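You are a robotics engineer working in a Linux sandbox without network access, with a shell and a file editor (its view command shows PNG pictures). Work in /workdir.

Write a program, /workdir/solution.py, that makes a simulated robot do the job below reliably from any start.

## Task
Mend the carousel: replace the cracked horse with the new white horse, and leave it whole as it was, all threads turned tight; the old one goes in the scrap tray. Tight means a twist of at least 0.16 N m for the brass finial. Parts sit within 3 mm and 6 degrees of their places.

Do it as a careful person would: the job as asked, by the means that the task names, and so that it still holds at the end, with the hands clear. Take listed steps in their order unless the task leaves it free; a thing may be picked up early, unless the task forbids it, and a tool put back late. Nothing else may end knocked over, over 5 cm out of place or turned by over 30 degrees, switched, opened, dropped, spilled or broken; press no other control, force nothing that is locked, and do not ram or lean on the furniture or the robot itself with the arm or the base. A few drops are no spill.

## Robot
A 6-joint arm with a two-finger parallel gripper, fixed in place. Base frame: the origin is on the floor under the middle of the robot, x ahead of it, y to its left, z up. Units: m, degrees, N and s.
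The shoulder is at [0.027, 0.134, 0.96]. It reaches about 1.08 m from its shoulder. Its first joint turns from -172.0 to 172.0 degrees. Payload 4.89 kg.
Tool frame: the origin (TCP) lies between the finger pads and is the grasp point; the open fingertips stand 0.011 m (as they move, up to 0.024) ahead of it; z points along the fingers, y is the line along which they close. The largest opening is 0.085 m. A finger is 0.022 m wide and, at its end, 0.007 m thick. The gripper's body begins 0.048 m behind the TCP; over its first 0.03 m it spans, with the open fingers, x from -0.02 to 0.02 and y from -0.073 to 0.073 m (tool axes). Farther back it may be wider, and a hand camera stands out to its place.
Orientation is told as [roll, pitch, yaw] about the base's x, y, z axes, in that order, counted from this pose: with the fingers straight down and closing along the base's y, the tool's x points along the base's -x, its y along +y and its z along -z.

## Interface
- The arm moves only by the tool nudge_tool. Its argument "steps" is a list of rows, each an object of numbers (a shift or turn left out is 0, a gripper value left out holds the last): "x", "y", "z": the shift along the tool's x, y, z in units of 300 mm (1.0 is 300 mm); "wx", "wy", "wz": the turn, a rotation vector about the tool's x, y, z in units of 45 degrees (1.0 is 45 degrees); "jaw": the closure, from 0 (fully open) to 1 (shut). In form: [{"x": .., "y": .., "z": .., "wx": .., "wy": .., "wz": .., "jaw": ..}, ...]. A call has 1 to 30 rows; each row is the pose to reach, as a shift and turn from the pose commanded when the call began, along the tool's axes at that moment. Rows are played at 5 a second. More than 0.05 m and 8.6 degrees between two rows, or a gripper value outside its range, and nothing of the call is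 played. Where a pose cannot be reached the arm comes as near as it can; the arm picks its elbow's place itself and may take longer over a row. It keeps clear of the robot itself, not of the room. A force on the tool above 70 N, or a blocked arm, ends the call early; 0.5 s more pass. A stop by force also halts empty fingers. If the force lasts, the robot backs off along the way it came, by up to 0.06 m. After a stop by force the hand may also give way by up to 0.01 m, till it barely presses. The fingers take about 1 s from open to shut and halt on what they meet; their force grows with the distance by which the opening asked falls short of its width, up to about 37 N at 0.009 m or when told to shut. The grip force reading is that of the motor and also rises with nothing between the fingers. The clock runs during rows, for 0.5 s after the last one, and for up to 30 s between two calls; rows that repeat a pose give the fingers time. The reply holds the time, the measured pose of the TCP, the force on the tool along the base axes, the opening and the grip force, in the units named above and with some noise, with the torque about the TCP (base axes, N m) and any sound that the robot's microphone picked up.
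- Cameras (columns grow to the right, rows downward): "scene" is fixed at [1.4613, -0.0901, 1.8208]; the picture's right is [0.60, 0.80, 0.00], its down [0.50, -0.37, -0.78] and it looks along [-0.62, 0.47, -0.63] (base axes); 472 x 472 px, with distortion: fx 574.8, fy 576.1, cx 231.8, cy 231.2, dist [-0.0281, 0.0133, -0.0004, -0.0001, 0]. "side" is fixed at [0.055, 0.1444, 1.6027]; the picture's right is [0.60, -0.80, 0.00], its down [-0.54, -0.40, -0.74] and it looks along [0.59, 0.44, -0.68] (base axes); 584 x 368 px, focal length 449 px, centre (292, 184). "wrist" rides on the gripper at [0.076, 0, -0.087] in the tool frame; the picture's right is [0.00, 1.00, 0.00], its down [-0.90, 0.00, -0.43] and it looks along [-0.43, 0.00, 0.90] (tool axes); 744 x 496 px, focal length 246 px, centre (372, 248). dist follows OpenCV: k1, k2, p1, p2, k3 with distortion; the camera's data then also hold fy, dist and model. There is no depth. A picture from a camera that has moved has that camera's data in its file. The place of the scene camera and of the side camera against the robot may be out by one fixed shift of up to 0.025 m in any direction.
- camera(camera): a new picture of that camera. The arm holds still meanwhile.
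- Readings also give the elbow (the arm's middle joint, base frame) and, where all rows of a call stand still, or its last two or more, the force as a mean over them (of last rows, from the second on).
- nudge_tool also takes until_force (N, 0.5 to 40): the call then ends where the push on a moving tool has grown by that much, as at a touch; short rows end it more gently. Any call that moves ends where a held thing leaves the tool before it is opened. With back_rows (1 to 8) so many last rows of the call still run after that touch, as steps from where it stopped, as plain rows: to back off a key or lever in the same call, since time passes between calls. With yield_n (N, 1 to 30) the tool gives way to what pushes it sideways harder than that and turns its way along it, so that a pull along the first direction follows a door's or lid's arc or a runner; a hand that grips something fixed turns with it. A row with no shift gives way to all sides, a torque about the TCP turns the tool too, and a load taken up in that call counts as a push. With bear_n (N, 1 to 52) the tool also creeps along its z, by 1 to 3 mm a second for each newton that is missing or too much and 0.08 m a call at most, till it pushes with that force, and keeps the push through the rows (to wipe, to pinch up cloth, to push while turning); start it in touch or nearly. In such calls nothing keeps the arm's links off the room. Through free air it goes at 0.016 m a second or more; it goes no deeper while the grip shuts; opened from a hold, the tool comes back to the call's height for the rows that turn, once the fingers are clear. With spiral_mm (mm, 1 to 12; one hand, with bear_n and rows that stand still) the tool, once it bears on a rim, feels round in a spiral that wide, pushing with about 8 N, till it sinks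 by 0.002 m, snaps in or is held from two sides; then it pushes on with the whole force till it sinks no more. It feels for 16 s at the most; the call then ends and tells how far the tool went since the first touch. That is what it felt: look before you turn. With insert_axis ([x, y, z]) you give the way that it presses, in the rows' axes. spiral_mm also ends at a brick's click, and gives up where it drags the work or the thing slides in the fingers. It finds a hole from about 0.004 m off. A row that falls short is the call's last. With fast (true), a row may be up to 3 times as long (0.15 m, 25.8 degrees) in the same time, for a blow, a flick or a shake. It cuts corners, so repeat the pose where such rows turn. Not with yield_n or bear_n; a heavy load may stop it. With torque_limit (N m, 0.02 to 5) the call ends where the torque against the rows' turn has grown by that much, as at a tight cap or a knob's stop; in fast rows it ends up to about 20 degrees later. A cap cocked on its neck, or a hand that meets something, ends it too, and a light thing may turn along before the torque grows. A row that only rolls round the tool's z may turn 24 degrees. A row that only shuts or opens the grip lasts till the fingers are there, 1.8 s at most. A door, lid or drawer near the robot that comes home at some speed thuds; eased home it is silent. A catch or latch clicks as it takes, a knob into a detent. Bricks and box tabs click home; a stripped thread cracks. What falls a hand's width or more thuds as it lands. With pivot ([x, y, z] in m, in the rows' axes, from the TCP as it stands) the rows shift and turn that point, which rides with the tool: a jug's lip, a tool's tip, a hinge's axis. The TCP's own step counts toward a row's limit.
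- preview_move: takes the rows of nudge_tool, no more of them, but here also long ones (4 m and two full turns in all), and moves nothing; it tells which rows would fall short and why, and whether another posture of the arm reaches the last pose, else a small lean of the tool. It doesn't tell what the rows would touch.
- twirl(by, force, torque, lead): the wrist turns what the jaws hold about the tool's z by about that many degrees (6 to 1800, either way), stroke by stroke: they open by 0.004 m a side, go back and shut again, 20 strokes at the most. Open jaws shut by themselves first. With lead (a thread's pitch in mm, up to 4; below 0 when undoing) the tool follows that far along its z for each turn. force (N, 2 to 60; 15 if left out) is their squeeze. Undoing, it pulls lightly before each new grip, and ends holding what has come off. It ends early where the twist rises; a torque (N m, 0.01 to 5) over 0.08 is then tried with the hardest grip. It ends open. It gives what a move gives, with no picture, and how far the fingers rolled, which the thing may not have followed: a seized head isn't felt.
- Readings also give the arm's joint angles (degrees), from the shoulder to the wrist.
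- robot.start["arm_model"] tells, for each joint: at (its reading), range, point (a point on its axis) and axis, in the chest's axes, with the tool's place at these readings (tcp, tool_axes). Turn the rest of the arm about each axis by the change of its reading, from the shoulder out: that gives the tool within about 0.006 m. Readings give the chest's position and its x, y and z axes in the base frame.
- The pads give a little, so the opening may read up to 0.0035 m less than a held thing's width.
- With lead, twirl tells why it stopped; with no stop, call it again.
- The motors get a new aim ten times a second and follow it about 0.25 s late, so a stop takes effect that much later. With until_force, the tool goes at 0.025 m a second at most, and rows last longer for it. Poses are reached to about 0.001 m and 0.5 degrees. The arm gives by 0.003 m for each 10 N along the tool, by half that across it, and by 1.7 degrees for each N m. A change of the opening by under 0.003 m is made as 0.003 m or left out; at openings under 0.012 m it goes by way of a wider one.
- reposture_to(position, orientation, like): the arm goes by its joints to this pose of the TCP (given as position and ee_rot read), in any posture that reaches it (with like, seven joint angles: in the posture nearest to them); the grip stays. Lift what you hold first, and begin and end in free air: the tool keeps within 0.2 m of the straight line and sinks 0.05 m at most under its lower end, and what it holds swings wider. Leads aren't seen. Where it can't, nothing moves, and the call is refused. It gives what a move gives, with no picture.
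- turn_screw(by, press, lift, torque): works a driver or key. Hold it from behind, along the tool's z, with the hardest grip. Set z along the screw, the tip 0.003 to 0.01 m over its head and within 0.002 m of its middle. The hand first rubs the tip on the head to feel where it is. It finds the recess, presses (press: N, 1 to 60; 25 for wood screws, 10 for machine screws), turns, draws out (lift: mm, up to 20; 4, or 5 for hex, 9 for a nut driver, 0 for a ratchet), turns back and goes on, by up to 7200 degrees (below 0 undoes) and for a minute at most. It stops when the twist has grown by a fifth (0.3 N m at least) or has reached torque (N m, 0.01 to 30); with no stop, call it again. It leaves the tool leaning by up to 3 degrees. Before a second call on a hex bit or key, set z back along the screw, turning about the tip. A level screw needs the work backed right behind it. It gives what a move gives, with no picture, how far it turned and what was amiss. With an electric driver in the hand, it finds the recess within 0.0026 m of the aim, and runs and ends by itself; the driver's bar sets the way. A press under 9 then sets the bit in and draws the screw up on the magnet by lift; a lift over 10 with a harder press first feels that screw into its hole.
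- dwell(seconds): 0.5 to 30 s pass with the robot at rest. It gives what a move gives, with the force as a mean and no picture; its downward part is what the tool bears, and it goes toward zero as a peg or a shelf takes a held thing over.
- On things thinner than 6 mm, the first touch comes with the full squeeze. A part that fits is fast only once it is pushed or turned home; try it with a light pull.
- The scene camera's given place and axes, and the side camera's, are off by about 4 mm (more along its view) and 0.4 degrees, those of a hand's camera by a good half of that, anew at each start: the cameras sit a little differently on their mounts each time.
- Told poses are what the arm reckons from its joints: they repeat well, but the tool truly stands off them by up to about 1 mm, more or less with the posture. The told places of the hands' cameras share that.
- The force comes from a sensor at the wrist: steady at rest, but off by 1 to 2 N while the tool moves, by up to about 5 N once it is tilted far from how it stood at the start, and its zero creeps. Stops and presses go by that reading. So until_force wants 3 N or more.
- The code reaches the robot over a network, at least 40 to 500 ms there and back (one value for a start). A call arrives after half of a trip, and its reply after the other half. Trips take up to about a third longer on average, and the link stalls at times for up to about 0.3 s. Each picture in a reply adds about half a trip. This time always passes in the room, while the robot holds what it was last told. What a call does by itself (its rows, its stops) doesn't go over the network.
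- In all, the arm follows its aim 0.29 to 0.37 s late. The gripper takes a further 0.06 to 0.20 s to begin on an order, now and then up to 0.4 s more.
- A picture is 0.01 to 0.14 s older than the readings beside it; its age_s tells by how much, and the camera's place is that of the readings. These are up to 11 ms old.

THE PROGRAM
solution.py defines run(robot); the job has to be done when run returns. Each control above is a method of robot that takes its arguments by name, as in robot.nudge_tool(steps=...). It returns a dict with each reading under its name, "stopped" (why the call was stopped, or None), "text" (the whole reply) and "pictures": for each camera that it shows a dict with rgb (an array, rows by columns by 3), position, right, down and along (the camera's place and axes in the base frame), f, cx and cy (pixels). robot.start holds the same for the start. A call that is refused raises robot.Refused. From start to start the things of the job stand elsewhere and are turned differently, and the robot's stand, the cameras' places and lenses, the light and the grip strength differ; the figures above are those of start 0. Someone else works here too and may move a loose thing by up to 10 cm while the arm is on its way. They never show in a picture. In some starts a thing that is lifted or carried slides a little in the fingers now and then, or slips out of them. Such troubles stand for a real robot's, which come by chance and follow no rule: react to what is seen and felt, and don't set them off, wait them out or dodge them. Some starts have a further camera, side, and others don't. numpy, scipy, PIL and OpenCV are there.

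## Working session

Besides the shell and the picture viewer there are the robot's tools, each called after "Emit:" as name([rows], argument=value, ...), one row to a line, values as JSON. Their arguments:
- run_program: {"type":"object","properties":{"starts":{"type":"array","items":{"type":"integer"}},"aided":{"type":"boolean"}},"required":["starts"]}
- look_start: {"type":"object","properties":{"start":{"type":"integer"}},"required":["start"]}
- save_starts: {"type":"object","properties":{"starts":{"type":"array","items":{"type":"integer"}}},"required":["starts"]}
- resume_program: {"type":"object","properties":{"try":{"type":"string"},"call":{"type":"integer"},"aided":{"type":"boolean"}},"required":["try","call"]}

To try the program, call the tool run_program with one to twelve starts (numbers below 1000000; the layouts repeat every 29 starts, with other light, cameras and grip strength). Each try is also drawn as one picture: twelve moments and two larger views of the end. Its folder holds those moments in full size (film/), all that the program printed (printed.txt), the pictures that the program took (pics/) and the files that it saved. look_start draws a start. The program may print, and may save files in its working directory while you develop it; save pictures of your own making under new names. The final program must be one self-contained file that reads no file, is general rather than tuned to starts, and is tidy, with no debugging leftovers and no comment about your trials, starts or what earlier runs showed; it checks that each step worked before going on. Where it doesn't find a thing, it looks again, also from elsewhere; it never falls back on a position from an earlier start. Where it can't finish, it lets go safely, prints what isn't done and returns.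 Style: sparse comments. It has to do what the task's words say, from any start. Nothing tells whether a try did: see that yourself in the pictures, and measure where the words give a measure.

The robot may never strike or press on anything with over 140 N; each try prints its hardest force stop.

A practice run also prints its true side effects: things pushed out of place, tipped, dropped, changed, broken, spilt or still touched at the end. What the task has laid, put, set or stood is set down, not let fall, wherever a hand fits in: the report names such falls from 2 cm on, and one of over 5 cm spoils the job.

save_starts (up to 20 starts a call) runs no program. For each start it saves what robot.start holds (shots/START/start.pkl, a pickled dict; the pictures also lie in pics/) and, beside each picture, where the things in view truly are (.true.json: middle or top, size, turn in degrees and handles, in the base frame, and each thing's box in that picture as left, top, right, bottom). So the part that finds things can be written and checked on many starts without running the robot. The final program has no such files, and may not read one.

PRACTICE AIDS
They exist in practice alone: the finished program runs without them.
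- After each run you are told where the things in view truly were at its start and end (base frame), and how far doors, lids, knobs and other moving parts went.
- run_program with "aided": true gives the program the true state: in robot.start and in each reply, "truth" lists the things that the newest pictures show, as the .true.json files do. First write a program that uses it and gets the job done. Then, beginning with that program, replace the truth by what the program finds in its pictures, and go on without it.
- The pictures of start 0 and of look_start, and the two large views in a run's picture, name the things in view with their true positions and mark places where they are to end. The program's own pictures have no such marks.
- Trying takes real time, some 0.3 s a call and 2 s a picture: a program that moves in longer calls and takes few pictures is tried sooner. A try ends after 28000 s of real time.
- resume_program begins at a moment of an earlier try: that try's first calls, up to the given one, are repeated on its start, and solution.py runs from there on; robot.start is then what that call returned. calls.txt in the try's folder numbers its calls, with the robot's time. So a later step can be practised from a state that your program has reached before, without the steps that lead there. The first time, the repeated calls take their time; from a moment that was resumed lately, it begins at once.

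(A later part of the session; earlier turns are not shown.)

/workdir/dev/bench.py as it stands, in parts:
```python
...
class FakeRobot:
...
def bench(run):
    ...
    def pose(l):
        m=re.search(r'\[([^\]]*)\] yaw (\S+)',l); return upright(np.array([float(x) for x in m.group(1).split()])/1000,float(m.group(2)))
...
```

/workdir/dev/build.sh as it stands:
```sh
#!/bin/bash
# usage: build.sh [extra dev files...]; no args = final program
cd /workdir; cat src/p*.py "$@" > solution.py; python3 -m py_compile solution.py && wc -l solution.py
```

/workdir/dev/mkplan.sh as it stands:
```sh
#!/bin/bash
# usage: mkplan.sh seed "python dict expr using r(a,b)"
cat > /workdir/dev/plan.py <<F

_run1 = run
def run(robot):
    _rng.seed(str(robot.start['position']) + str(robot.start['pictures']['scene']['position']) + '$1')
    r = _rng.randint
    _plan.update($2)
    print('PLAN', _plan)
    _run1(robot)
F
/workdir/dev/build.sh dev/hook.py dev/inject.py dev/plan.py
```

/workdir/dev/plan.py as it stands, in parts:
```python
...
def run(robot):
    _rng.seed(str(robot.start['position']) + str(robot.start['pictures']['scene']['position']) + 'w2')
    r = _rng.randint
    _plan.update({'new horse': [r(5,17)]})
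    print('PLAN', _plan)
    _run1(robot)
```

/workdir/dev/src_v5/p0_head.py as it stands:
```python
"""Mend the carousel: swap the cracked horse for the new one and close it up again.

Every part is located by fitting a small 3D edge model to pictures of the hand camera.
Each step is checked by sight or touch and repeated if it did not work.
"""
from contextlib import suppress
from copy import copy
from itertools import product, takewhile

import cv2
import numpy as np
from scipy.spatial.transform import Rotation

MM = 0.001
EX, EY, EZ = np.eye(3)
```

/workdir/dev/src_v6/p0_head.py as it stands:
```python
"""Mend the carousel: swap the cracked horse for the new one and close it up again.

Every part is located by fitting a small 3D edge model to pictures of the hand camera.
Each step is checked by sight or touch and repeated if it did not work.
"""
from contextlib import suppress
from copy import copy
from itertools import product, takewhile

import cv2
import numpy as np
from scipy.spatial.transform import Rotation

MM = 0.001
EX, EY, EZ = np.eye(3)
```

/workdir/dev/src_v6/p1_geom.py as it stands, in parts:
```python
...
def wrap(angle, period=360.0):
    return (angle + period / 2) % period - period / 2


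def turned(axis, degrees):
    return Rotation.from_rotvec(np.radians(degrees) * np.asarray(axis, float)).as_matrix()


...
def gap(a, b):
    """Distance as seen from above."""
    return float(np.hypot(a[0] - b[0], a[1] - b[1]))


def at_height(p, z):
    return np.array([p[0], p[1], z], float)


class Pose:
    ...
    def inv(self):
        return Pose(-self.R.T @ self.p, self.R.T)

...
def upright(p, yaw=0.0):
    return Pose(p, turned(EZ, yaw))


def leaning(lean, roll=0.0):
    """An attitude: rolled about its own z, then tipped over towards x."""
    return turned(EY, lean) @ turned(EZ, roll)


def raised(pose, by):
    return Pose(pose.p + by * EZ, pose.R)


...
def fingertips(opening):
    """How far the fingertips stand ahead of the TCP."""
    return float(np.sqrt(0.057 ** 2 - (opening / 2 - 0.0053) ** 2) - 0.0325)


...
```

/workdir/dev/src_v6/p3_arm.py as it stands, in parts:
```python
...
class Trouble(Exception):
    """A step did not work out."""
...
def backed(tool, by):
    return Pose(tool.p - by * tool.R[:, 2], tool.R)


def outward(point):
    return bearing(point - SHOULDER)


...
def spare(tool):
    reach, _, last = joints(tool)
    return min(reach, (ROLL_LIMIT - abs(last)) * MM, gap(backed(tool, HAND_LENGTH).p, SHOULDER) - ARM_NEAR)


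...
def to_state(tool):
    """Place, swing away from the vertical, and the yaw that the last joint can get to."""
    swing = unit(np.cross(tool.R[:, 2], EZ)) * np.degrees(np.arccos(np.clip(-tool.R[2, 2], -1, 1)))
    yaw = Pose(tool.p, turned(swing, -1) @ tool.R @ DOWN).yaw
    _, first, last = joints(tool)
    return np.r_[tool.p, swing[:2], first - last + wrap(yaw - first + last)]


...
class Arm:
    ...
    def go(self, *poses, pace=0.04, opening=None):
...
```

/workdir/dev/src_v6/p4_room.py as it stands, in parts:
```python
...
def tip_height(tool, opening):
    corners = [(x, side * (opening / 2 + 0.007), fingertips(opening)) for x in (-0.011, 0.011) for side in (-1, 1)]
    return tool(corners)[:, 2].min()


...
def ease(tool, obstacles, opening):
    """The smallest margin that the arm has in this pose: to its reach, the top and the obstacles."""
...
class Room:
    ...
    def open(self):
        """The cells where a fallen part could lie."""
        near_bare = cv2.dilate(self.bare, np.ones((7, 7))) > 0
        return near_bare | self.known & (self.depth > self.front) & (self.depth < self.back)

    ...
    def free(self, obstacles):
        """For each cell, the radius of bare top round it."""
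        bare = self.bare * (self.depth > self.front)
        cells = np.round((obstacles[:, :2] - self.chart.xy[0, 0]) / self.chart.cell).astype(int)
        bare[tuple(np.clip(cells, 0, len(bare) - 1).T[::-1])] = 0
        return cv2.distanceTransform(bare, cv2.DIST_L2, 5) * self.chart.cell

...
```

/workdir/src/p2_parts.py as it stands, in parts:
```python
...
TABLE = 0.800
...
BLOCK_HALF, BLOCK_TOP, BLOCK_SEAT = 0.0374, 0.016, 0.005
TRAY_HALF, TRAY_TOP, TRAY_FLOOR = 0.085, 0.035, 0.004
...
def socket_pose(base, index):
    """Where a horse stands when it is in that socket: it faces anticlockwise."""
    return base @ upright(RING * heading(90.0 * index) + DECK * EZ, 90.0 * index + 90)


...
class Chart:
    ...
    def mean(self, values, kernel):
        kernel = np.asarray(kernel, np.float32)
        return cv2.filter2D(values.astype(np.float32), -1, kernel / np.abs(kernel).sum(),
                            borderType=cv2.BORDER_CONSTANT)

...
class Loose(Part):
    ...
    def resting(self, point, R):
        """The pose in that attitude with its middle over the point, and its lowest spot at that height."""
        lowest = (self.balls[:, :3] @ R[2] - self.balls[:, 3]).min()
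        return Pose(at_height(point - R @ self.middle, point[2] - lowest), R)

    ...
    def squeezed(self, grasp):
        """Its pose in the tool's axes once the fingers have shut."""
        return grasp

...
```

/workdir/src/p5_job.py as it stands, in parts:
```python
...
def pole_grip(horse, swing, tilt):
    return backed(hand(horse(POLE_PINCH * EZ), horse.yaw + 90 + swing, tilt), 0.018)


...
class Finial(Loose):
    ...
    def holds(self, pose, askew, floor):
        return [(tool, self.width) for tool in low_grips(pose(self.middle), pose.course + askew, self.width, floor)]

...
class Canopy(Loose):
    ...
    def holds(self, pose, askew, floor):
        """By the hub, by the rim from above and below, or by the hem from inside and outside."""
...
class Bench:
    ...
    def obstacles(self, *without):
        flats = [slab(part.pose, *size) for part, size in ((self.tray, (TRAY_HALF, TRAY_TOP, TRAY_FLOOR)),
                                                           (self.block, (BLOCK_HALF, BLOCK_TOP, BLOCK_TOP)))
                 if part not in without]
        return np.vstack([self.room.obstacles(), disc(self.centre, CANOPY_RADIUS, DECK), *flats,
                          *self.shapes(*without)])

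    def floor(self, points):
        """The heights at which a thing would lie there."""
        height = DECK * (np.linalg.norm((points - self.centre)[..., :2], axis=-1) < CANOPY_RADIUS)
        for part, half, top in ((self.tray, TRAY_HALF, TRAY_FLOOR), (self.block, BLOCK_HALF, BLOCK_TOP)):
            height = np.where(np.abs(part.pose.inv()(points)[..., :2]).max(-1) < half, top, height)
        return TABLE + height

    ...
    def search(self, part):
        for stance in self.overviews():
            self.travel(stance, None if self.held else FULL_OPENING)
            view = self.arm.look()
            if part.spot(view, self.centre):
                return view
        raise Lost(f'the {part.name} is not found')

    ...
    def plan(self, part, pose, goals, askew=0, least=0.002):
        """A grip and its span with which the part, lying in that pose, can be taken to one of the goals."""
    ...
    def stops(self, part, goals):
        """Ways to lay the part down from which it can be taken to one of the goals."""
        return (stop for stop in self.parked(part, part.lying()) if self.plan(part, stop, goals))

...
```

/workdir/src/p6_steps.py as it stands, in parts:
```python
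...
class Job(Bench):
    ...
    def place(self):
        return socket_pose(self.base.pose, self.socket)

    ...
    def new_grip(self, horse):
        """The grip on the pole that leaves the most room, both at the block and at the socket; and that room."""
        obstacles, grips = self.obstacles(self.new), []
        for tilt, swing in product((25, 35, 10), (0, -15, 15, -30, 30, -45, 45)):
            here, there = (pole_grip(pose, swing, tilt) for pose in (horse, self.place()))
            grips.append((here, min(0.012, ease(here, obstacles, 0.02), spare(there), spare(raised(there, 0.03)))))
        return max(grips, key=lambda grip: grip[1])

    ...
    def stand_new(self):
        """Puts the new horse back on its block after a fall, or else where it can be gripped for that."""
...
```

```bash
cd /workdir; cat > dev/mock.py <<'E'
from dev.bench import *
import time, copy as cp
from multiprocessing import Pool
RUNS=[os.path.basename(d) for d in sorted(glob.glob('/workdir/runs/051_*'))]+[os.path.basename(d) for d in sorted(glob.glob('/workdir/runs/049_*'))][:0]
def P(l):
    m=re.search(r'\[([^\]]*)\] yaw (\S+)',l); return upright(np.array([float(x) for x in m.group(1).split()])/1000,float(m.group(2)))
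def state(run):
    j=bench(run); L=open(f'/workdir/runs/{run}/printed.txt').read().split('\n')
    first=lambda s:[l for l in L if l.startswith(s)][0]
    j.finial.pose=P(first('LAY finial')); j.canopy.pose=P(first('LAY canopy')); old=P(first('MATCH cracked'))
    j.socket=min(range(4),key=lambda k:gap(socket_pose(j.base.pose,k).p,old.p))
    j.old.pose=j.old.resting(j.tray.pose(TRAY_FLOOR*EZ),leaning(90,90)); j.pulled=True
    return j
def settle(j,pose,rng):
    side=1 if pose.R[2,1]>0 else -1
    side=max((1,-1),key=lambda s:leaning(90,90*s)[2]@pose.R[2])
    pt=pose(j.new.middle)+np.r_[rng.normal(0,0.001,2),0]
    return j.new.resting(at_height(pt,float(j.floor(pt))),turned(EZ,pose.course+rng.normal(0,1))@leaning(90+rng.normal(0,0.7),90*side))
def cases(j,n,seed=0):
    rng=np.random.default_rng(seed); j.new.pose=Pose((5,5,TABLE)); ob=j.obstacles(j.new); out=[]; free=j.room.free(ob)
    while len(out)<n:
        t=rng.uniform(-0.2,0.8); xy=(1-t)*j.block.pose.p[:2]+t*j.centre[:2]+rng.normal(0,0.06,2)
        p=j.new.resting(at_height(xy,TABLE),turned(EZ,rng.uniform(0,360))@leaning(90,90*rng.choice([1,-1])))
        c=np.round((p(j.new.balls[:,:3])[:,:2]-j.room.chart.xy[0,0])/0.005).astype(int)
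        if (free[c[:,1],c[:,0]]>j.new.balls[:,3]).all(): out.append(p)
    return out
class Done(Exception): pass
def trial(j,pose,seed):
    rng=np.random.default_rng(seed); arm=j.arm; log=[]
    j.new.pose=pose; j.held=None; j.tried=[]
    j.travel=j.carry=lambda *a,**k:None; arm.go=lambda *a,**k:None; j.locate=lambda part:None; j.look=lambda:None
    j.block.spot=lambda v:True
    def grip(part,tool,span=None):
        tips=tool([(x,s*((span+0.014)/2+y),fingertips(span+0.014)) for x in(-0.011,0.011) for s in(-1,1) for y in (0,0.007)])
        hit=(tips[:,2]-j.floor(tips)).min()
        if hit<-0.001: log.append('hit'); raise Trouble('met')
        arm.tool=arm.aim=tool; j.held,j.span,j.astray=part,span or part.width,False; j.grasp=part.squeezed(tool.inv()@part.pose)
    def lay(goal): log.append('stop'); j.new.pose=settle(j,goal,rng); j.held=None
    def seat(place,*a):
        r=j.new_grip(place()); r=r[1] if isinstance(r,tuple) else spare(r)
        log.append('OK' if r>-0.003 else 'AWAY'); raise Done
    j.grip,j.lay,j.seat=grip,lay,seat; t=time.process_time()
    for _ in range(5):
        try: j.stand_new()
        except Done: break
        except Lost: log.append('LOST'); break
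        except Trouble as e:
            if j.held: log.append('NOWAY'); break
    return log,round(time.process_time()-t)
def one(run):
    j=state(run); return [(run[9:],k,*trial(j,p,k)) for k,p in enumerate(cases(j,int(os.environ.get('N',8))))]
if __name__=='__main__':
    from collections import Counter
    with Pool(2) as Q: R=sum(Q.map(one,RUNS,1),[])
    C=Counter(' '.join(r[2]) for r in R)
    for k,v in C.most_common(): print(v,k,[f'{r[0]}.{r[1]}' for r in R if ' '.join(r[2])==k][:8] if not k.endswith('OK') else '')
    print('ok',sum(r[2][-1]=='OK' for r in R),'of',len(R),'cpu mean',np.mean([r[3] for r in R]),'max',max(r[3] for r in R))
E
time N=4 timeout 570 python3 -m dev.mock
```

```text
real	9m30.007s
user	0m0.595s
sys	0m0.104s
```

```bash
cd /workdir; pkill -f dev.mock; cat > dev/prof.py <<'E'
from dev.mock import *
import cProfile,pstats
j=state('051_start5012'); cs=cases(j,4)
pr=cProfile.Profile(); pr.enable()
for k in (0,1): print(trial(j,cs[k],k),flush=True)
pr.disable(); pstats.Stats(pr).sort_stats('cumtime').print_stats(22)
E
OMP_NUM_THREADS=1 OPENBLAS_NUM_THREADS=1 timeout 550 python3 -m dev.prof 2>&1 | cut -c1-140 | tail -40
```

```text
(['stop', 'OK'], 30)
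(['stop', 'stop', 'stop', 'stop', 'stop'], 191)
         190184512 function calls (190184503 primitive calls) in 220.787 seconds

   Ordered by: cumulative time
   List reduced from 197 to 22 due to restriction <22>

   ncalls  tottime  percall  cumtime  percall filename:lineno(function)
        2    0.000    0.000  220.787  110.394 /workdir/dev/mock.py:28(trial)
        7    0.002    0.000  220.787   31.541 solution:1870(stand_new)
     3852    0.360    0.000  191.930    0.050 solution:1371(plan)
      905    0.041    0.000  190.907    0.211 solution:1384(<genexpr>)
        7    0.001    0.000  168.375   24.054 solution:1386(pick_up)
   253469    0.886    0.000  159.523    0.001 solution:990(ease)
   251881   23.261    0.000   94.956    0.000 solution:977(clearance)
   325121    4.534    0.000   70.344    0.000 solution:952(arm_balls)
   729759    8.490    0.000   55.296    0.000 solution:806(joints)
  3627758   54.021    0.000   54.021    0.000 {method 'reduce' of 'numpy.ufunc' objects}
        7    0.002    0.000   52.028    7.433 solution:1402(reachable)
      202    0.000    0.000   51.959    0.257 solution:1406(choices)
     3852    0.297    0.000   48.789    0.013 solution:1142(holds)
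   251881   13.984    0.000   34.652    0.000 solution:972(nearby)
   404638    0.601    0.000   32.183    0.000 solution:816(spare)
       18    0.001    0.000   28.357    1.575 solution:1222(parked)
       72    0.136    0.002   28.180    0.391 solution:1204(parking)
   503762    0.231    0.000   19.505    0.000 {method 'all' of 'numpy.ndarray' objects}
```

```bash
cd /workdir; cat > /tmp/e.py <<'E'
from dev.ed import sub
sub(2,'''    def heights(self, places, attitudes, floor):''','''    def settled(self, pose):
        """Where it comes to rest when it is let go on the sideboard in that pose."""
        return pose

    def heights(self, places, attitudes, floor):''')
sub(5,'''    def lying(self):
        """On its side if the hand allows''','''    def settled(self, pose):
        on_side = leaning(90, 90 * np.sign(pose.R[2, 1]))
        return self.resting(at_height(pose(self.middle), TABLE), turned(EZ, pose.course) @ on_side)

    def lying(self):
        """On its side if the hand allows''')
sub(5,"if self.plan(part, stop, goals))","if self.plan(part, part.settled(stop), goals))")
E
PYTHONPATH=. python3 /tmp/e.py; cat > dev/prof.py <<'E'
from dev.mock import *
print(leaning(90,90)[2],leaning(90,-90)[2])
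j=state('051_start5012'); cs=cases(j,4)
for k in (0,1,2,3): print(trial(j,cs[k],k),flush=True)
E
OMP_NUM_THREADS=1 OPENBLAS_NUM_THREADS=1 timeout 550 python3 -m dev.prof 2>&1 | cut -c1-140 | tail -40
```

```text
[-2.22044605e-16  1.00000000e+00  2.22044605e-16] [-2.22044605e-16 -1.00000000e+00  2.22044605e-16]
(['stop', 'OK'], 24)
(['stop', 'stop', 'stop', 'stop', 'stop'], 225)
(['OK'], 0)
(['stop', 'stop', 'stop', 'stop', 'stop'], 239)
```

```bash
cd /workdir; cat > dev/prof.py <<'E'
from dev.mock import *
j=state('051_start5012'); cs=cases(j,4); new,block=j.new,j.block
print('block',ps(block.pose),'outward',outward(block.pose.p),'centre',j.centre,'facing',j.room.facing)
yaws = sorted(block.pose.yaw + 90 * np.arange(4), key=lambda yaw: abs(wrap(yaw + 90 - outward(block.pose.p))))
new.pose=cs[1]; ob=j.obstacles(new)
G=[upright(block.pose(BLOCK_SEAT * EZ), yaw) for yaw in yaws]
print([(round(g.yaw),round(1000*j.new_grip(g)[1],1)) for g in G])
for side in (1,-1):
  p=new.resting(np.array([0.45,0.6,TABLE]),leaning(90,90*side))
  for g in G:
    out=[]
    for tool,span in new.holds(p,0,lambda q:TABLE):
        h=new.squeezed(tool.inv()@p).inv(); e=ease(g@h,ob,span+0.014)
        if e>-0.01: out.append('%d@%d:%.0f'%(np.degrees(np.arccos(-tool.R[2,2])),np.degrees(np.arccos(-(g@h).R[2,2])),1000*e))
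    print(side,round(g.yaw),out)
for k in (0,1,3): print(k,ps(cs[k]),cs[k].course,cs[k].R[2,1])
E
OMP_NUM_THREADS=1 OPENBLAS_NUM_THREADS=1 timeout 550 python3 -m dev.prof 2>&1 | cut -c1-200 | tail -40
```

```text
block [795.5 556.7 800. ] yaw 27.90 lean 0.00 sup -1.00 outward 37.12208142618302 centre [0.5996 0.6249 0.8   ] facing 90.0
[(-62, 12.0), (28, 12.0), (-152, 12.0), (118, -1000.0)]
1 -62 []
1 28 []
1 -152 ['55@34:-5', '42@47:-5']
1 118 ['39@49:63', '55@34:76', '20@70:12', '29@59:53', '55@34:-5']
-1 -62 ['39@49:63', '55@34:76', '20@70:12', '29@59:53', '55@34:-5']
-1 28 ['55@34:-5', '42@47:-5']
-1 -152 []
-1 118 []
0 [899.   574.12 808.4 ] yaw 50.98 lean 90.00 sup -1.00 140.98284019013803 -1.0000000000000002
1 [868.42 534.03 808.4 ] yaw 74.60 lean 90.00 sup -1.00 -15.404335340053139 1.0
3 [813.6 630.2 808.4] yaw 77.78 lean 90.00 sup -1.00 -12.21765091773474 0.9999999999999999
```

```bash
cd /workdir; grep -n "tip_height" src/*.py; grep -n "^DECK\|BLOCK_TOP.*=\|TRAY_FLOOR.*=\|DECK.*=" src/p0_head.py src/p1_geom.py src/p2_parts.py | head; cat dev/margins.py | head -30; ls -d runs/04[0-8]* | sed 's/_start.*//' | uniq -c; for r in 031 036 038 039 040 041 042 043 044 045 046; do echo $r $(ls runs/${r}_*/v00.pkl 2>/dev/null | wc -l); done
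```

```text
src/p4_room.py:43:def tip_height(tool, opening):
src/p5_job.py:32:        yield raised(tool, max(floor(pinch) + 0.002 - tip_height(tool, width), 0))
src/p5_job.py:75:                if tip_height(pose @ tool, width + 0.014) > floor((pose @ tool).p) + 0.002]
src/p5_job.py:375:        leeway = tip_height(tool, self.span + 0.014) - self.floor(tool.p) - 0.002
src/p2_parts.py:10:RING, DECK, PEG, POLE_WIDTH = 0.050, 0.041, 0.011, 0.004
src/p2_parts.py:11:BLOCK_HALF, BLOCK_TOP, BLOCK_SEAT = 0.0374, 0.016, 0.005
src/p2_parts.py:12:TRAY_HALF, TRAY_TOP, TRAY_FLOOR = 0.085, 0.035, 0.004
src/p2_parts.py:287:    return shape_guesses(chart, view, BLOCK_TOP, wood, 0.015, BLOCK_HALF, square=True)
import glob,re,sys,numpy as np
S={}
for pat in sys.argv[1:]:
  for f in sorted(glob.glob(f'/workdir/runs/{pat}_start*/printed.txt')):
    who=''
    for l in open(f):
        if l.startswith('LOOK'): who='.'.join(l.split()[4].split('.')[:3]).replace('.look','')
        m=re.match(r'(SPOT|HAND|MATCH) (.*?) (?:v\d+ )?(?:(NOT FOUND|UNSEEN)|\[.*?sup (\S+))',l)
        if m: S.setdefault((m[1],m[2],who),[]).append((0.0 if m[3] else float(m[4]),f.split('/')[-2]))
for k,v in sorted(S.items()):
    a=np.array([x for x,_ in v]); ok=a[a>0]
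    if len(a)>=8 and len(ok) and (ok.min()<0.66 or len(ok)<len(a)): print(*k,'n',len(a),'miss',(a==0).sum(),np.percentile(ok,[0,10,50]).round(2),min((x for x in v if x[0]>0))[1])
      1 runs/040
      4 runs/041
      3 runs/042
      2 runs/043
     12 runs/044
     12 runs/045
     12 runs/046
      1 runs/047
      1 runs/048
031 10
036 12
038 12
039 0
040 0
041 4
042 3
043 2
044 0
045 0
046 0
```

```bash
cd /workdir; cat > /tmp/e.py <<'E'
from dev.ed import sub
sub(4,'''def tip_height(tool, opening):
    corners = [(x, side * (opening / 2 + 0.007), fingertips(opening)) for x in (-0.011, 0.011) for side in (-1, 1)]
    return tool(corners)[:, 2].min()''','''def tip_height(tool, opening, floor):
    """How far the fingertips are above the floor."""
    corners = tool([(x, y * (opening / 2 + 0.007), fingertips(opening)) for x in (-0.011, 0.011) for y in (-1, 1)])
    return (corners[:, 2] - floor(corners)).min()''')
sub(5,'''        yield raised(tool, max(floor(pinch) + 0.002 - tip_height(tool, width), 0))''',
'''        lift = 0.002 - min(tip_height(tool, opening, floor) for opening in (width, width + 0.014))
        if lift < 0.013:
            yield raised(tool, max(lift, 0))''')
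sub(5,'''                if tip_height(pose @ tool, width + 0.014) > floor((pose @ tool).p) + 0.002]''','''                if tip_height(pose @ tool, width + 0.014, floor) > 0.002]''')
sub(5,'''tip_height(tool, self.span + 0.014) - self.floor(tool.p) - 0.002''','''tip_height(tool, self.span + 0.014, self.floor) - 0.002''')
sub(6,'''        """The grip on the pole that leaves the most room, both at the block and at the socket; and that room."""
        obstacles, grips = self.obstacles(self.new), []
        for tilt, swing in product((25, 35, 10), (0, -15, 15, -30, 30, -45, 45)):
            here, there = (pole_grip(pose, swing, tilt) for pose in (horse, self.place()))
            grips.append((here, min(0.012, ease(here, obstacles, 0.02), spare(there), spare(raised(there, 0.03)))))
        return max(grips, key=lambda grip: grip[1])
''','''        """The grip on the pole that leaves the most room, both at the block and at the socket.
        Failing that, one from the far side, with which the horse can be given a quarter turn on its block.
        """
        obstacles = self.obstacles(self.new)

        def margin(choice):
            swing, tilt = choice
            here = ease(pole_grip(horse, swing, tilt), obstacles, 0.02)
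            if abs(swing) > 90:
                return min(0.0, here - 0.004, ease(pole_grip(horse, -swing, tilt), obstacles, 0.02) - 0.004)
            there = pole_grip(self.place(), swing, tilt)
            return min(0.012, here, spare(there), spare(raised(there, 0.03)))

        choices = ((swing, tilt) for tilt in (25, 35, 10) for swing in (0, -15, 15, -30, 30, -45, 45, -135, 135))
        return pole_grip(horse, *max(choices, key=margin))
''')
sub(6,"self.new_grip(block.pose @ stand)[0]","self.new_grip(block.pose @ stand)")
sub(6,'''                self.grip(new, self.new_grip(new.pose)[0])
                self.arm.go(raised(self.arm.aim, 0.02), pace=0.006)
                return True''','''                self.grip(new, self.new_grip(new.pose))
                self.arm.go(raised(self.arm.aim, 0.02), pace=0.006)
                return self.grasp.inv().R[1, 2] > 0''')
sub(6,'''Takes the new horse off its block. Tells whether it stood there.''','''Takes the new horse off its block. Tells whether it is then held from its outer side.''')
sub(6,'''        best, *others = (upright(block.pose(BLOCK_SEAT * EZ), yaw) for yaw in yaws)
        goals = [best] + [pose for pose in others if self.new_grip(pose)[1] > 0.003]
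''','''        goals = [upright(block.pose(BLOCK_SEAT * EZ), yaw) for yaw in yaws]
''')
E
PYTHONPATH=. python3 /tmp/e.py; cat > dev/grips.py <<'E'
from dev.mock import *
seen=set()
for d in sorted(glob.glob('/workdir/runs/0[345]*_start*/v04.pkl'),reverse=True):
    run=d.split('/')[-2]; k=int(run.split('start')[1])%29
    if k in seen: continue
    try: j=state(run)
    except Exception as e: continue
    L=open(f'/workdir/runs/{run}/printed.txt').read().split('\n'); m=[l for l in L if l.startswith('MATCH new horse')]
    if not m: continue
    sup=lambda l:float(re.search(r'sup (\S+)',l).group(1))
    seen.add(k); h=P(max(m[:4],key=sup)); j.new.pose=h; ob=j.obstacles(j.new); out=[]
    for turn in (0,90,180,270):
        hh=upright(h.p,h.yaw+turn); g=j.new_grip(hh); r=(hh.inv()@g)
        there=j.place()@r
        out.append('%4.0f/%2.0f e%5.0f s%4.0f'%(wrap(to_state(g)[5]-hh.yaw-90),np.degrees(np.arccos(-g.R[2,2])),1000*ease(g,ob,0.02),1000*spare(there)))
    print(k,run[4:],' | '.join(out),flush=True)
E
python3 -m dev.grips
```

```text
9 start5026    0/25 e   52 s  94 |    0/25 e-1000 s  94 |    0/25 e-1000 s  94 |   15/25 e   19 s  77
8 start5025    0/25 e   96 s 137 |  -15/25 e   23 s 153 |   45/10 e   16 s  91 |    0/25 e   96 s 137
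7 start5024    0/25 e   84 s  99 |  -45/25 e   14 s 149 | -135/25 e   14 s  88 |   15/25 e   17 s  82
6 start5023    0/25 e   96 s  91 |  -15/25 e   23 s 108 |    0/25 e   20 s  91 |    0/25 e   96 s  91
5 start5022    0/25 e   62 s 102 |    0/25 e   25 s 102 |   45/10 e    0 s  60 |   30/25 e   32 s  68
4 start5021    0/25 e   87 s 130 |  -45/25 e   36 s 157 | -135/25 e   36 s  58 |   30/25 e   38 s  97
3 start5020   -0/25 e   79 s 117 |  -45/25 e   21 s 166 | -135/25 e   21 s  71 |   15/25 e   17 s 100
24 start5012    0/25 e   79 s 104 |  -15/25 e   13 s 121 | -135/25 e   61 s  85 |   45/25 e   22 s  54
16 start5004    0/25 e   45 s 104 |    0/25 e-1000 s 104 |    0/25 e-1000 s 104 |    0/25 e   23 s 104
14 start5002    0/25 e   47 s 108 |    0/25 e-1000 s 108 |    0/25 e-1000 s 108 |   30/25 e   15 s  74
2 start5019    0/25 e   59 s  97 |    0/25 e   62 s  97 |  -45/10 e   24 s 148 |   45/25 e   16 s  49
1 start5018    0/25 e   88 s 106 |  -30/25 e   27 s 140 |   45/25 e   33 s  56 |    0/25 e   96 s 106
0 start5017    0/25 e   97 s 142 |  -15/25 e   34 s 158 |   45/10 e    9 s  96 |    0/25 e   47 s 142
28 start5016    0/25 e   76 s 100 |  -45/25 e   31 s 151 |   30/10 e   24 s  73 |    0/25 e   58 s 100
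27 start5015    0/25 e   96 s  96 |  -15/25 e   22 s 113 |   -0/10 e   12 s 100 |    0/25 e   69 s  96
26 start5014    0/25 e   73 s 120 |  -45/10 e    2 s 167 |   30/10 e   15 s  91 |    0/25 e   70 s 120
25 start5013    0/25 e   96 s  65 |  -30/25 e   14 s  98 | -135/25 e   45 s 123 |    0/25 e   27 s  65
23 start5011    0/25 e   96 s 121 |  -15/25 e   12 s 137 |   45/25 e   20 s  70 |    0/25 e   88 s 121
22 start5010  -15/25 e   31 s 167 | -135/25 e   72 s  16 |   45/25 e   22 s 104 |    0/25 e   79 s 153
21 start5009    0/25 e   96 s  66 |  -30/25 e   34 s 100 | -135/25 e   66 s 122 |   15/25 e   17 s  51
20 start5008    0/25 e   96 s 121 |  -30/25 e   26 s 154 |   45/10 e    6 s  77 |    0/25 e   29 s 121
19 start5007    0/25 e   28 s 142 |    0/25 e-1000 s 142 |    0/25 e-1000 s 142 |    0/25 e   54 s 142
18 start5006    0/25 e   96 s 108 |    0/25 e   39 s 108 |  -45/10 e    2 s 159 |    0/25 e   23 s 108
17 start5005    0/25 e   97 s 138 |  -45/25 e   14 s 148 |   45/10 e    4 s  92 |    0/25 e   36 s 138
15 start5003    0/25 e   96 s  96 |  -15/25 e   25 s 113 |    0/10 e   26 s 101 |    0/25 e   36 s  96
13 start5001    0/25 e   96 s 133 |    0/25 e   29 s 133 | -135/25 e   73 s  56 |    0/25 e   22 s 133
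12 start5000    0/25 e   83 s 103 |  -45/25 e   28 s 153 |   45/10 e   22 s  60 |    0/25 e   95 s 103
11 start2012    0/25 e   67 s 128 |  -15/25 e   33 s 145 |  -45/10 e    1 s 159 |   30/25 e   24 s  94
10 start2011    0/25 e   97 s  96 |    0/25 e   17 s  96 |  -45/10 e    2 s 147 |   15/25 e   21 s  80
```

```bash
cd /workdir; cat > /tmp/e.py <<'E'
from dev.ed import sub
sub(6,'''            if abs(swing) > 90:
                return min(0.0, here - 0.004, ease(pole_grip(horse, -swing, tilt), obstacles, 0.02) - 0.004)
''','''            if abs(swing) > 45:
                there = ease(pole_grip(horse, swing + 90 * np.sign(swing), tilt), obstacles, 0.02)
                return min(0.012, here, there) - 0.009
''')
sub(6,'''        choices = ((swing, tilt) for tilt in (25, 35, 10) for swing in (0, -15, 15, -30, 30, -45, 45, -135, 135))
        return pole_grip(horse, *max(choices, key=margin))
''','''        swings = 0, -15, 15, -30, 30, -45, 45, 135, -135, 90, -90
        return pole_grip(horse, *max(((swing, tilt) for tilt in (25, 35, 10) for swing in swings), key=margin))
''')
sub(6,"Failing that, one from the far side, with which","Failing that, one with which")
E
PYTHONPATH=. python3 /tmp/e.py; python3 -m dev.grips | cut -c1-3,13-
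python3 - <<'E'
s=open('/workdir/dev/mock.py').read()
a=s.index("    def seat(place,*a):"); b=s.index("    j.grip,j.lay")
s=s[:a]+'''    def seat(place,*a):
        j.new.pose=place(); j.held=None; g=j.new_grip(place()); e=ease(g,j.obstacles(j.new),0.02)
        if e<0: log.append('AWAY'); raise Done
        if (place().inv()@g).R[1,2]>0: log.append('OK'); raise Done
        log.append('turn'); grip(j.new,g); raise Turn
'''+s[b:]
s=s.replace("class Done(Exception): pass","class Done(Exception): pass\nclass Turn(Exception): pass").replace("        except Done: break","        except Done: break\n        except Turn: pass")
s=s.replace("    j=state(run); return [(run[9:],k,*trial(j,p,k)) for k,p in enumerate(cases(j,int(os.environ.get('N',8))))]","    j=state(run); r=[(run[9:],k,*trial(j,p,k)) for k,p in enumerate(cases(j,int(os.environ.get('N',8))))]; print(r,file=sys.stderr,flush=True); return r")
s=s.replace("tips=tool([(x,s*((span+0.014)/2+y)","span=span or part.width; tips=tool([(x,s*((span+0.014)/2+y)")
open('/workdir/dev/mock.py','w').write(s)
E
(OMP_NUM_THREADS=1 OPENBLAS_NUM_THREADS=1 N=8 python3 -m dev.mock > /tmp/mock1.txt 2>/tmp/mock1.err &) ; sleep 400; cat /tmp/mock1.txt /tmp/mock1.err
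```

```text
9 s   0/25 e   52 s  94 |  -90/35 e   87 s 146 |   90/35 e    9 s -78 |   15/25 e   19 s  77
8 s   0/25 e   96 s 137 |  -15/25 e   23 s 153 |   45/10 e   16 s  91 |    0/25 e   96 s 137
7 s   0/25 e   84 s  99 |  -45/25 e   14 s 149 |  135/25 e   72 s  -3 |   15/25 e   17 s  82
6 s   0/25 e   96 s  91 |  -15/25 e   23 s 108 |    0/25 e   20 s  91 |    0/25 e   96 s  91
5 s   0/25 e   62 s 102 |    0/25 e   25 s 102 |  135/25 e   34 s  -1 |   30/25 e   32 s  68
4 s   0/25 e   87 s 130 |  -45/25 e   36 s 157 |  135/25 e   60 s  -4 |   30/25 e   38 s  97
3 s  -0/25 e   79 s 117 |  -45/25 e   21 s 166 |  135/25 e   56 s -10 |   15/25 e   17 s 100
24     0/25 e   79 s 104 |  -15/25 e   13 s 121 |  135/25 e   22 s -26 |   45/25 e   22 s  54
16     0/25 e   45 s 104 |  -90/25 e   45 s 134 |   90/25 e   23 s   4 |    0/25 e   23 s 104
14     0/25 e   47 s 108 |  -90/25 e   47 s 130 |   90/25 e    0 s  16 |   30/25 e   15 s  74
2 s   0/25 e   59 s  97 |    0/25 e   62 s  97 |  -45/10 e   24 s 148 |   45/25 e   16 s  49
1 s   0/25 e   88 s 106 |  -30/25 e   27 s 140 |   45/25 e   33 s  56 |    0/25 e   96 s 106
0 s   0/25 e   97 s 142 |  -15/25 e   34 s 158 |   45/10 e    9 s  96 |    0/25 e   47 s 142
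28     0/25 e   76 s 100 |  -45/25 e   31 s 151 |   30/10 e   24 s  73 |    0/25 e   58 s 100
27     0/25 e   96 s  96 |  -15/25 e   22 s 113 |   -0/10 e   12 s 100 |    0/25 e   69 s  96
26     0/25 e   73 s 120 |  -90/25 e   73 s 118 |   30/10 e   15 s  91 |    0/25 e   70 s 120
25     0/25 e   96 s  65 |  -30/25 e   14 s  98 |  135/25 e   86 s  28 |    0/25 e   27 s  65
23     0/25 e   96 s 121 |  -15/25 e   12 s 137 |   45/25 e   20 s  70 |    0/25 e   88 s 121
22   -15/25 e   31 s 167 |  135/25 e   22 s  -1 |   45/25 e   22 s 104 |    0/25 e   79 s 153
21     0/25 e   96 s  66 |  -30/25 e   34 s 100 |  135/25 e   96 s  26 |   15/25 e   17 s  51
20     0/25 e   96 s 121 |  -30/25 e   26 s 154 |   45/10 e    6 s  77 |    0/25 e   29 s 121
19     0/25 e   28 s 142 |  -90/25 e   28 s  96 |   90/25 e   54 s  44 |    0/25 e   54 s 142
18     0/25 e   96 s 108 |    0/25 e   39 s 108 |  135/25 e   89 s  -5 |    0/25 e   23 s 108
17     0/25 e   97 s 138 |  -45/25 e   14 s 148 |   45/10 e    4 s  92 |    0/25 e   36 s 138
15     0/25 e   96 s  96 |  -15/25 e   25 s 113 |    0/10 e   26 s 101 |    0/25 e   36 s  96
13     0/25 e   96 s 133 |    0/25 e   29 s 133 |  135/25 e   96 s  -5 |    0/25 e   22 s 133
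12     0/25 e   83 s 103 |  -45/25 e   28 s 153 |   45/10 e   22 s  60 |    0/25 e   95 s 103
11     0/25 e   67 s 128 |  -15/25 e   33 s 145 |  135/25 e   54 s  -5 |   30/25 e   24 s  94
10     0/25 e   97 s  96 |    0/25 e   17 s  96 |  135/25 e   60 s   4 |   15/25 e   21 s  80
[('5004', 0, ['stop', 'OK'], 35), ('5004', 1, ['stop', 'OK'], 22), ('5004', 2, ['stop', 'OK'], 24), ('5004', 3, ['stop', 'OK'], 23), ('5004', 4, ['OK'], 23), ('5004', 5, ['stop', 'OK'], 26), ('5004', 6, ['OK'], 0), ('5004', 7, ['stop', 'OK'], 25)]
```

```bash
cd /workdir; pkill -f dev.mock; sed -i 's/return self.grasp.inv().R\[1, 2\] > 0$/return self.grasp.inv().R[1, 2] > 0.06/' src/p6_steps.py; sed -i 's/\.R\[1,2\]>0: log/.R[1,2]>0.06: log/' dev/mock.py; grep -n "R\[1, 2\]" src/*.py; (OMP_NUM_THREADS=1 OPENBLAS_NUM_THREADS=1 N=8 python3 -m dev.mock > /tmp/mock1.txt 2>/tmp/mock1.err &) ; sleep 570; cat /tmp/mock1.txt /tmp/mock1.err
```

```text
src/p6_steps.py:407:                return self.grasp.inv().R[1, 2] > 0.06
src/p6_steps.py:458:            and self.grasp.inv().R[1, 2] > 0.1 and not self.astray
[('5004', 0, ['stop', 'turn', 'OK'], 41), ('5004', 1, ['stop', 'OK'], 26), ('5004', 2, ['stop', 'turn', 'OK'], 27), ('5004', 3, ['stop', 'OK'], 25), ('5004', 4, ['turn', 'OK'], 23), ('5004', 5, ['stop', 'OK'], 25), ('5004', 6, ['OK'], 0), ('5004', 7, ['stop', 'turn', 'OK'], 24)]
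[('5012', 0, ['stop', 'OK'], 28), ('5012', 1, ['stop', 'turn', 'OK'], 42), ('5012', 2, ['OK'], 0), ('5012', 3, ['stop', 'turn', 'OK'], 39), ('5012', 4, ['stop', 'OK'], 31), ('5012', 5, ['stop', 'OK'], 27), ('5012', 6, ['turn', 'OK'], 25), ('5012', 7, ['stop', 'OK'], 27)]
```

```bash
sleep 560; cat /tmp/mock1.txt; tail -n +3 /tmp/mock1.err
```

```text
32 stop OK 
19 stop turn OK 
17 OK 
9 turn OK 
1 stop stop stop stop stop ['5002.2']
1 stop stop turn OK 
1 stop stop OK 
ok 79 of 80 cpu mean 27.275 max 278
[('5002', 0, ['stop', 'turn', 'OK'], 33), ('5002', 1, ['stop', 'OK'], 34), ('5002', 2, ['stop', 'stop', 'stop', 'stop', 'stop'], 278), ('5002', 3, ['stop', 'stop', 'turn', 'OK'], 85), ('5002', 4, ['stop', 'turn', 'OK'], 30), ('5002', 5, ['stop', 'OK'], 31), ('5002', 6, ['stop', 'stop', 'OK'], 87), ('5002', 7, ['stop', 'OK'], 32)]
[('5020', 0, ['stop', 'OK'], 41), ('5020', 1, ['stop', 'turn', 'OK'], 40), ('5020', 2, ['OK'], 0), ('5020', 3, ['stop', 'turn', 'OK'], 44), ('5020', 4, ['stop', 'OK'], 29), ('5020', 5, ['OK'], 25), ('5020', 6, ['stop', 'turn', 'OK'], 43), ('5020', 7, ['turn', 'OK'], 26)]
[('5021', 0, ['stop', 'OK'], 31), ('5021', 1, ['stop', 'turn', 'OK'], 30), ('5021', 2, ['stop', 'turn', 'OK'], 29), ('5021', 3, ['stop', 'OK'], 29), ('5021', 4, ['turn', 'OK'], 0), ('5021', 5, ['OK'], 0), ('5021', 6, ['turn', 'OK'], 0), ('5021', 7, ['stop', 'OK'], 30)]
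[('5022', 0, ['stop', 'OK'], 45), ('5022', 1, ['stop', 'turn', 'OK'], 39), ('5022', 2, ['turn', 'OK'], 0), ('5022', 3, ['OK'], 0), ('5022', 4, ['turn', 'OK'], 0), ('5022', 5, ['stop', 'OK'], 38), ('5022', 6, ['OK'], 0), ('5022', 7, ['OK'], 0)]
[('5023', 0, ['stop', 'OK'], 24), ('5023', 1, ['stop', 'OK'], 24), ('5023', 2, ['OK'], 0), ('5023', 3, ['OK'], 0), ('5023', 4, ['stop', 'OK'], 23), ('5023', 5, ['stop', 'OK'], 23), ('5023', 6, ['stop', 'OK'], 22), ('5023', 7, ['stop', 'OK'], 24)]
[('5024', 0, ['stop', 'turn', 'OK'], 32), ('5024', 1, ['stop', 'turn', 'OK'], 32), ('5024', 2, ['stop', 'OK'], 26), ('5024', 3, ['turn', 'OK'], 23), ('5024', 4, ['OK'], 0), ('5024', 5, ['OK'], 0), ('5024', 6, ['stop', 'turn', 'OK'], 23), ('5024', 7, ['turn', 'OK'], 23)]
[('5025', 0, ['stop', 'OK'], 28), ('5025', 1, ['stop', 'OK'], 28), ('5025', 2, ['stop', 'OK'], 27), ('5025', 3, ['stop', 'OK'], 30), ('5025', 4, ['OK'], 0), ('5025', 5, ['OK'], 29), ('5025', 6, ['OK'], 0), ('5025', 7, ['stop', 'OK'], 33)]
[('5026', 0, ['stop', 'OK'], 28), ('5026', 1, ['OK'], 0), ('5026', 2, ['stop', 'turn', 'OK'], 30), ('5026', 3, ['OK'], 0), ('5026', 4, ['stop', 'turn', 'OK'], 33), ('5026', 5, ['stop', 'OK'], 26), ('5026', 6, ['stop', 'OK'], 26), ('5026', 7, ['stop', 'turn', 'OK'], 26)]
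```

```bash
cd /workdir; cat > dev/prof.py <<'E'
from dev.mock import *
j=state('051_start5002'); cs=cases(j,8); new,block=j.new,j.block
print('block',ps(block.pose),'outward',outward(block.pose.p),'centre',j.centre,'facing',j.room.facing)
yaws = sorted(block.pose.yaw + 90 * np.arange(4), key=lambda yaw: abs(wrap(yaw + 90 - outward(block.pose.p))))
new.pose=cs[2]; ob=j.obstacles(new); print(ps(cs[2]),cs[2].course,cs[2].R[2,1])
G=[upright(block.pose(BLOCK_SEAT * EZ), yaw) for yaw in yaws]
for side in (1,-1):
  p=new.resting(np.array([0.45,0.6,TABLE]),leaning(90,90*side))
  for g in G:
    out=[]
    for tool,span in new.holds(p,0,lambda q:TABLE):
        h=new.squeezed(tool.inv()@p).inv(); e=ease(g@h,ob,span+0.014)
        if e>-0.01: out.append('%d@%d:%.0f'%(np.degrees(np.arccos(-tool.R[2,2])),np.degrees(np.arccos(-(g@h).R[2,2])),1000*e))
    print(side,round(g.yaw),out)
for s in j.stops(new,G):
    t,sp=j.plan(new,new.settled(s),G); print(ps(s),round(s.course),round(s.R[2,1],1),'ease %.1f %.1f'%(1000*ease(t,ob,sp+0.014),1000*ease(backed(t,0.03),ob,sp+0.014)))
E
OMP_NUM_THREADS=1 OPENBLAS_NUM_THREADS=1 timeout 550 python3 -m dev.prof 2>&1 | cut -c1-200 | head -30
```

```text
block [746.9 603.6 800. ] yaw -4.60 lean 0.00 sup -1.00 outward 41.30675987813282 centre [0.5171 0.5941 0.8   ] facing 90.0
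[785.34 571.14 808.4 ] yaw -101.55 lean 90.00 sup -1.00 -11.546571627127333 -1.0
1 -5 []
1 -95 []
1 85 ['55@34:-6']
1 175 ['39@49:77', '55@35:91', '29@59:37', '42@48:42', '20@70:29', '29@59:53', '55@35:-5', '29@59:-10', '42@48:-5']
-1 -5 ['39@49:77', '55@35:91', '29@59:37', '42@48:42', '20@70:29', '29@59:53', '55@35:-5', '29@59:-10', '42@48:-5']
-1 -95 ['55@34:-6']
-1 85 []
-1 175 []
[647.1  648.19 804.13] yaw -0.00 lean 80.00 sup -1.00 -90 1.0 ease 16.8 39.7
[667.31 644.62 804.13] yaw -20.00 lean 80.00 sup -1.00 -110 1.0 ease 7.4 21.2
[626.89 644.62 804.13] yaw 20.00 lean 80.00 sup -1.00 -70 1.0 ease 16.8 36.4
[609.12 634.36 804.13] yaw 40.00 lean 80.00 sup -1.00 -50 1.0 ease 9.7 21.2
[595.93 618.64 804.13] yaw 60.00 lean 80.00 sup -1.00 -30 1.0 ease 11.8 5.5
[647.1  648.19 804.13] yaw 180.00 lean 80.00 sup -1.00 -90 -1.0 ease 16.8 39.7
[667.31 644.62 804.13] yaw 160.00 lean 80.00 sup -1.00 -110 -1.0 ease 7.4 21.2
[626.89 644.62 804.13] yaw -160.00 lean 80.00 sup -1.00 -70 -1.0 ease 16.8 36.4
[609.12 634.36 804.13] yaw -140.00 lean 80.00 sup -1.00 -50 -1.0 ease 9.7 21.2
[595.93 618.64 804.13] yaw -120.00 lean 80.00 sup -1.00 -30 -1.0 ease 11.8 5.5
[647.1 649.1 808.4] yaw -0.00 lean 90.00 sup -1.00 -90 1.0 ease 16.8 39.7
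[667.62 645.48 808.4 ] yaw -20.00 lean 90.00 sup -1.00 -110 1.0 ease 7.4 21.2
[626.58 645.48 808.4 ] yaw 20.00 lean 90.00 sup -1.00 -70 1.0 ease 16.8 36.4
[608.53 635.06 808.4 ] yaw 40.00 lean 90.00 sup -1.00 -50 1.0 ease 9.7 21.2
[595.14 619.1  808.4 ] yaw 60.00 lean 90.00 sup -1.00 -30 1.0 ease 11.8 5.5
[647.1 649.1 808.4] yaw 180.00 lean 90.00 sup -1.00 -90 -1.0 ease 16.8 39.7
[667.62 645.48 808.4 ] yaw 160.00 lean 90.00 sup -1.00 -110 -1.0 ease 7.4 21.2
[626.58 645.48 808.4 ] yaw -160.00 lean 90.00 sup -1.00 -70 -1.0 ease 16.8 36.4
[608.53 635.06 808.4 ] yaw -140.00 lean 90.00 sup -1.00 -50 -1.0 ease 9.7 21.2
[595.14 619.1  808.4 ] yaw -120.00 lean 90.00 sup -1.00 -30 -1.0 ease 11.8 5.5
```

```bash
cd /workdir; cat > dev/prof.py <<'E'
from dev.mock import *
import dev.mock as M
j=state('051_start5002'); cs=cases(j,8); new,block=j.new,j.block
s0=M.settle
def s1(j,goal,rng):
    t=j.arm.tool; h=j.grasp.inv()
    print('hold z %.0f tool yaw %.0f tilt %.0f'%(1000*h(0.02*EZ)[2],to_state(t)[5],np.degrees(np.arccos(-t.R[2,2]))),'-> goal',ps(goal),round(goal.course),round(goal.R[2,1],1),flush=True); return s0(j,goal,rng)
M.settle=s1
print(trial(j,cs[2],2))
E
OMP_NUM_THREADS=1 OPENBLAS_NUM_THREADS=1 timeout 550 python3 -m dev.prof 2>&1 | cut -c1-200 | head -30
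```

```text
hold z 90 tool yaw -12 tilt 30 -> goal [698.27 559.56 804.13] yaw 60.00 lean 80.00 sup -1.00 150 -1.0
hold z 89 tool yaw 150 tilt 15 -> goal [705.29 578.84 804.13] yaw 80.00 lean 80.00 sup -1.00 170 -1.0
hold z 89 tool yaw 170 tilt 15 -> goal [705.29 578.84 804.13] yaw 80.00 lean 80.00 sup -1.00 170 -1.0
hold z 89 tool yaw 171 tilt 15 -> goal [705.29 578.84 804.13] yaw 80.00 lean 80.00 sup -1.00 170 -1.0
hold z 89 tool yaw 170 tilt 15 -> goal [705.29 578.84 804.13] yaw 80.00 lean 80.00 sup -1.00 170 -1.0
(['stop', 'stop', 'stop', 'stop', 'stop'], 264)
```

```bash
cd /workdir; python3 dev/lint.py; dev/mkplan.sh 9 "{'new horse': [r(5,17)]}"; cat dev/st.py
```

```text
attrs stored never loaded set()
long 1978
long 1983
long 1991
long 1992
long 2004
long 2008
long 2013
long 2017
long 2022
long 2027
long 2033
long 2043
long 2060
long 2075
2121 solution.py
import sys,re,glob
def story(run,maxn=22,skip=()):
    out=[]; miss=0
    for i,l in enumerate(open(f'/workdir/runs/{run}/printed.txt'),1):
        l=l.rstrip(); s=None
        m=re.match(r"SIGHTINGS (.*?) \['(v\d+)'.*?near \[(.*?)\] (?:([\d.]+) \[(.*?)\] lean (\d+) course (-?\d+))?.*?(?:TRUE \[(.*?)\] yaw \S+ tilt (\d+).*)?$",l)
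        if m:
            if m[1] in skip: continue
            f=lambda t:','.join(x.strip('.') for x in t.split()) if t else ''
            tr=','.join(str(round(float(x)*1000)) for x in m[8].split(',')) if m[8] else ''
            if not m[4] or float(m[4])<0.35:
                miss+=1
                if miss>1: continue
            else: miss=0
            s=f'see {m[1]} {m[2]} near {f(m[3])}: {m[4]} {f(m[5])} l{m[6]} c{m[7]} T {tr} l{m[9]}'
        elif l.startswith('LAY'):
            m=re.match(r'LAY (.*?) \[(.*?)\].*lean (\S+).*course (\S+)',l)
            if m[1] in skip: continue
            s=f'lay {m[1]} {",".join(str(round(float(x))) for x in m[2].split())} l{float(m[3]):.0f} c{m[4]}'
        elif l.startswith('INJECT'): s=l[:130]
        elif l.startswith('Could') and 'injected' not in l: s=l.replace('; the commanded pose is now the measured one','')[:130]; miss=0
        elif re.match(r'Traceback|\w*Error|Not done|The carousel is|.*leant|.*hardest',l): s=l[:200]
        if s: out.append(f'{i}: {s}')
    print('==',run); print('\n'.join(out if len(out)<=maxn else out[:maxn-1]+['...',out[-1]]))
if __name__=='__main__':
    import os
    for d in sorted(glob.glob(f'/workdir/runs/{sys.argv[1]}')+glob.glob(f'/workdir/runs/{sys.argv[1]}_start*'),key=lambda s:int(s.split('start')[1])):
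        story(os.path.basename(d),int(sys.argv[2]) if len(sys.argv)>2 else 22,sys.argv[3:])
```

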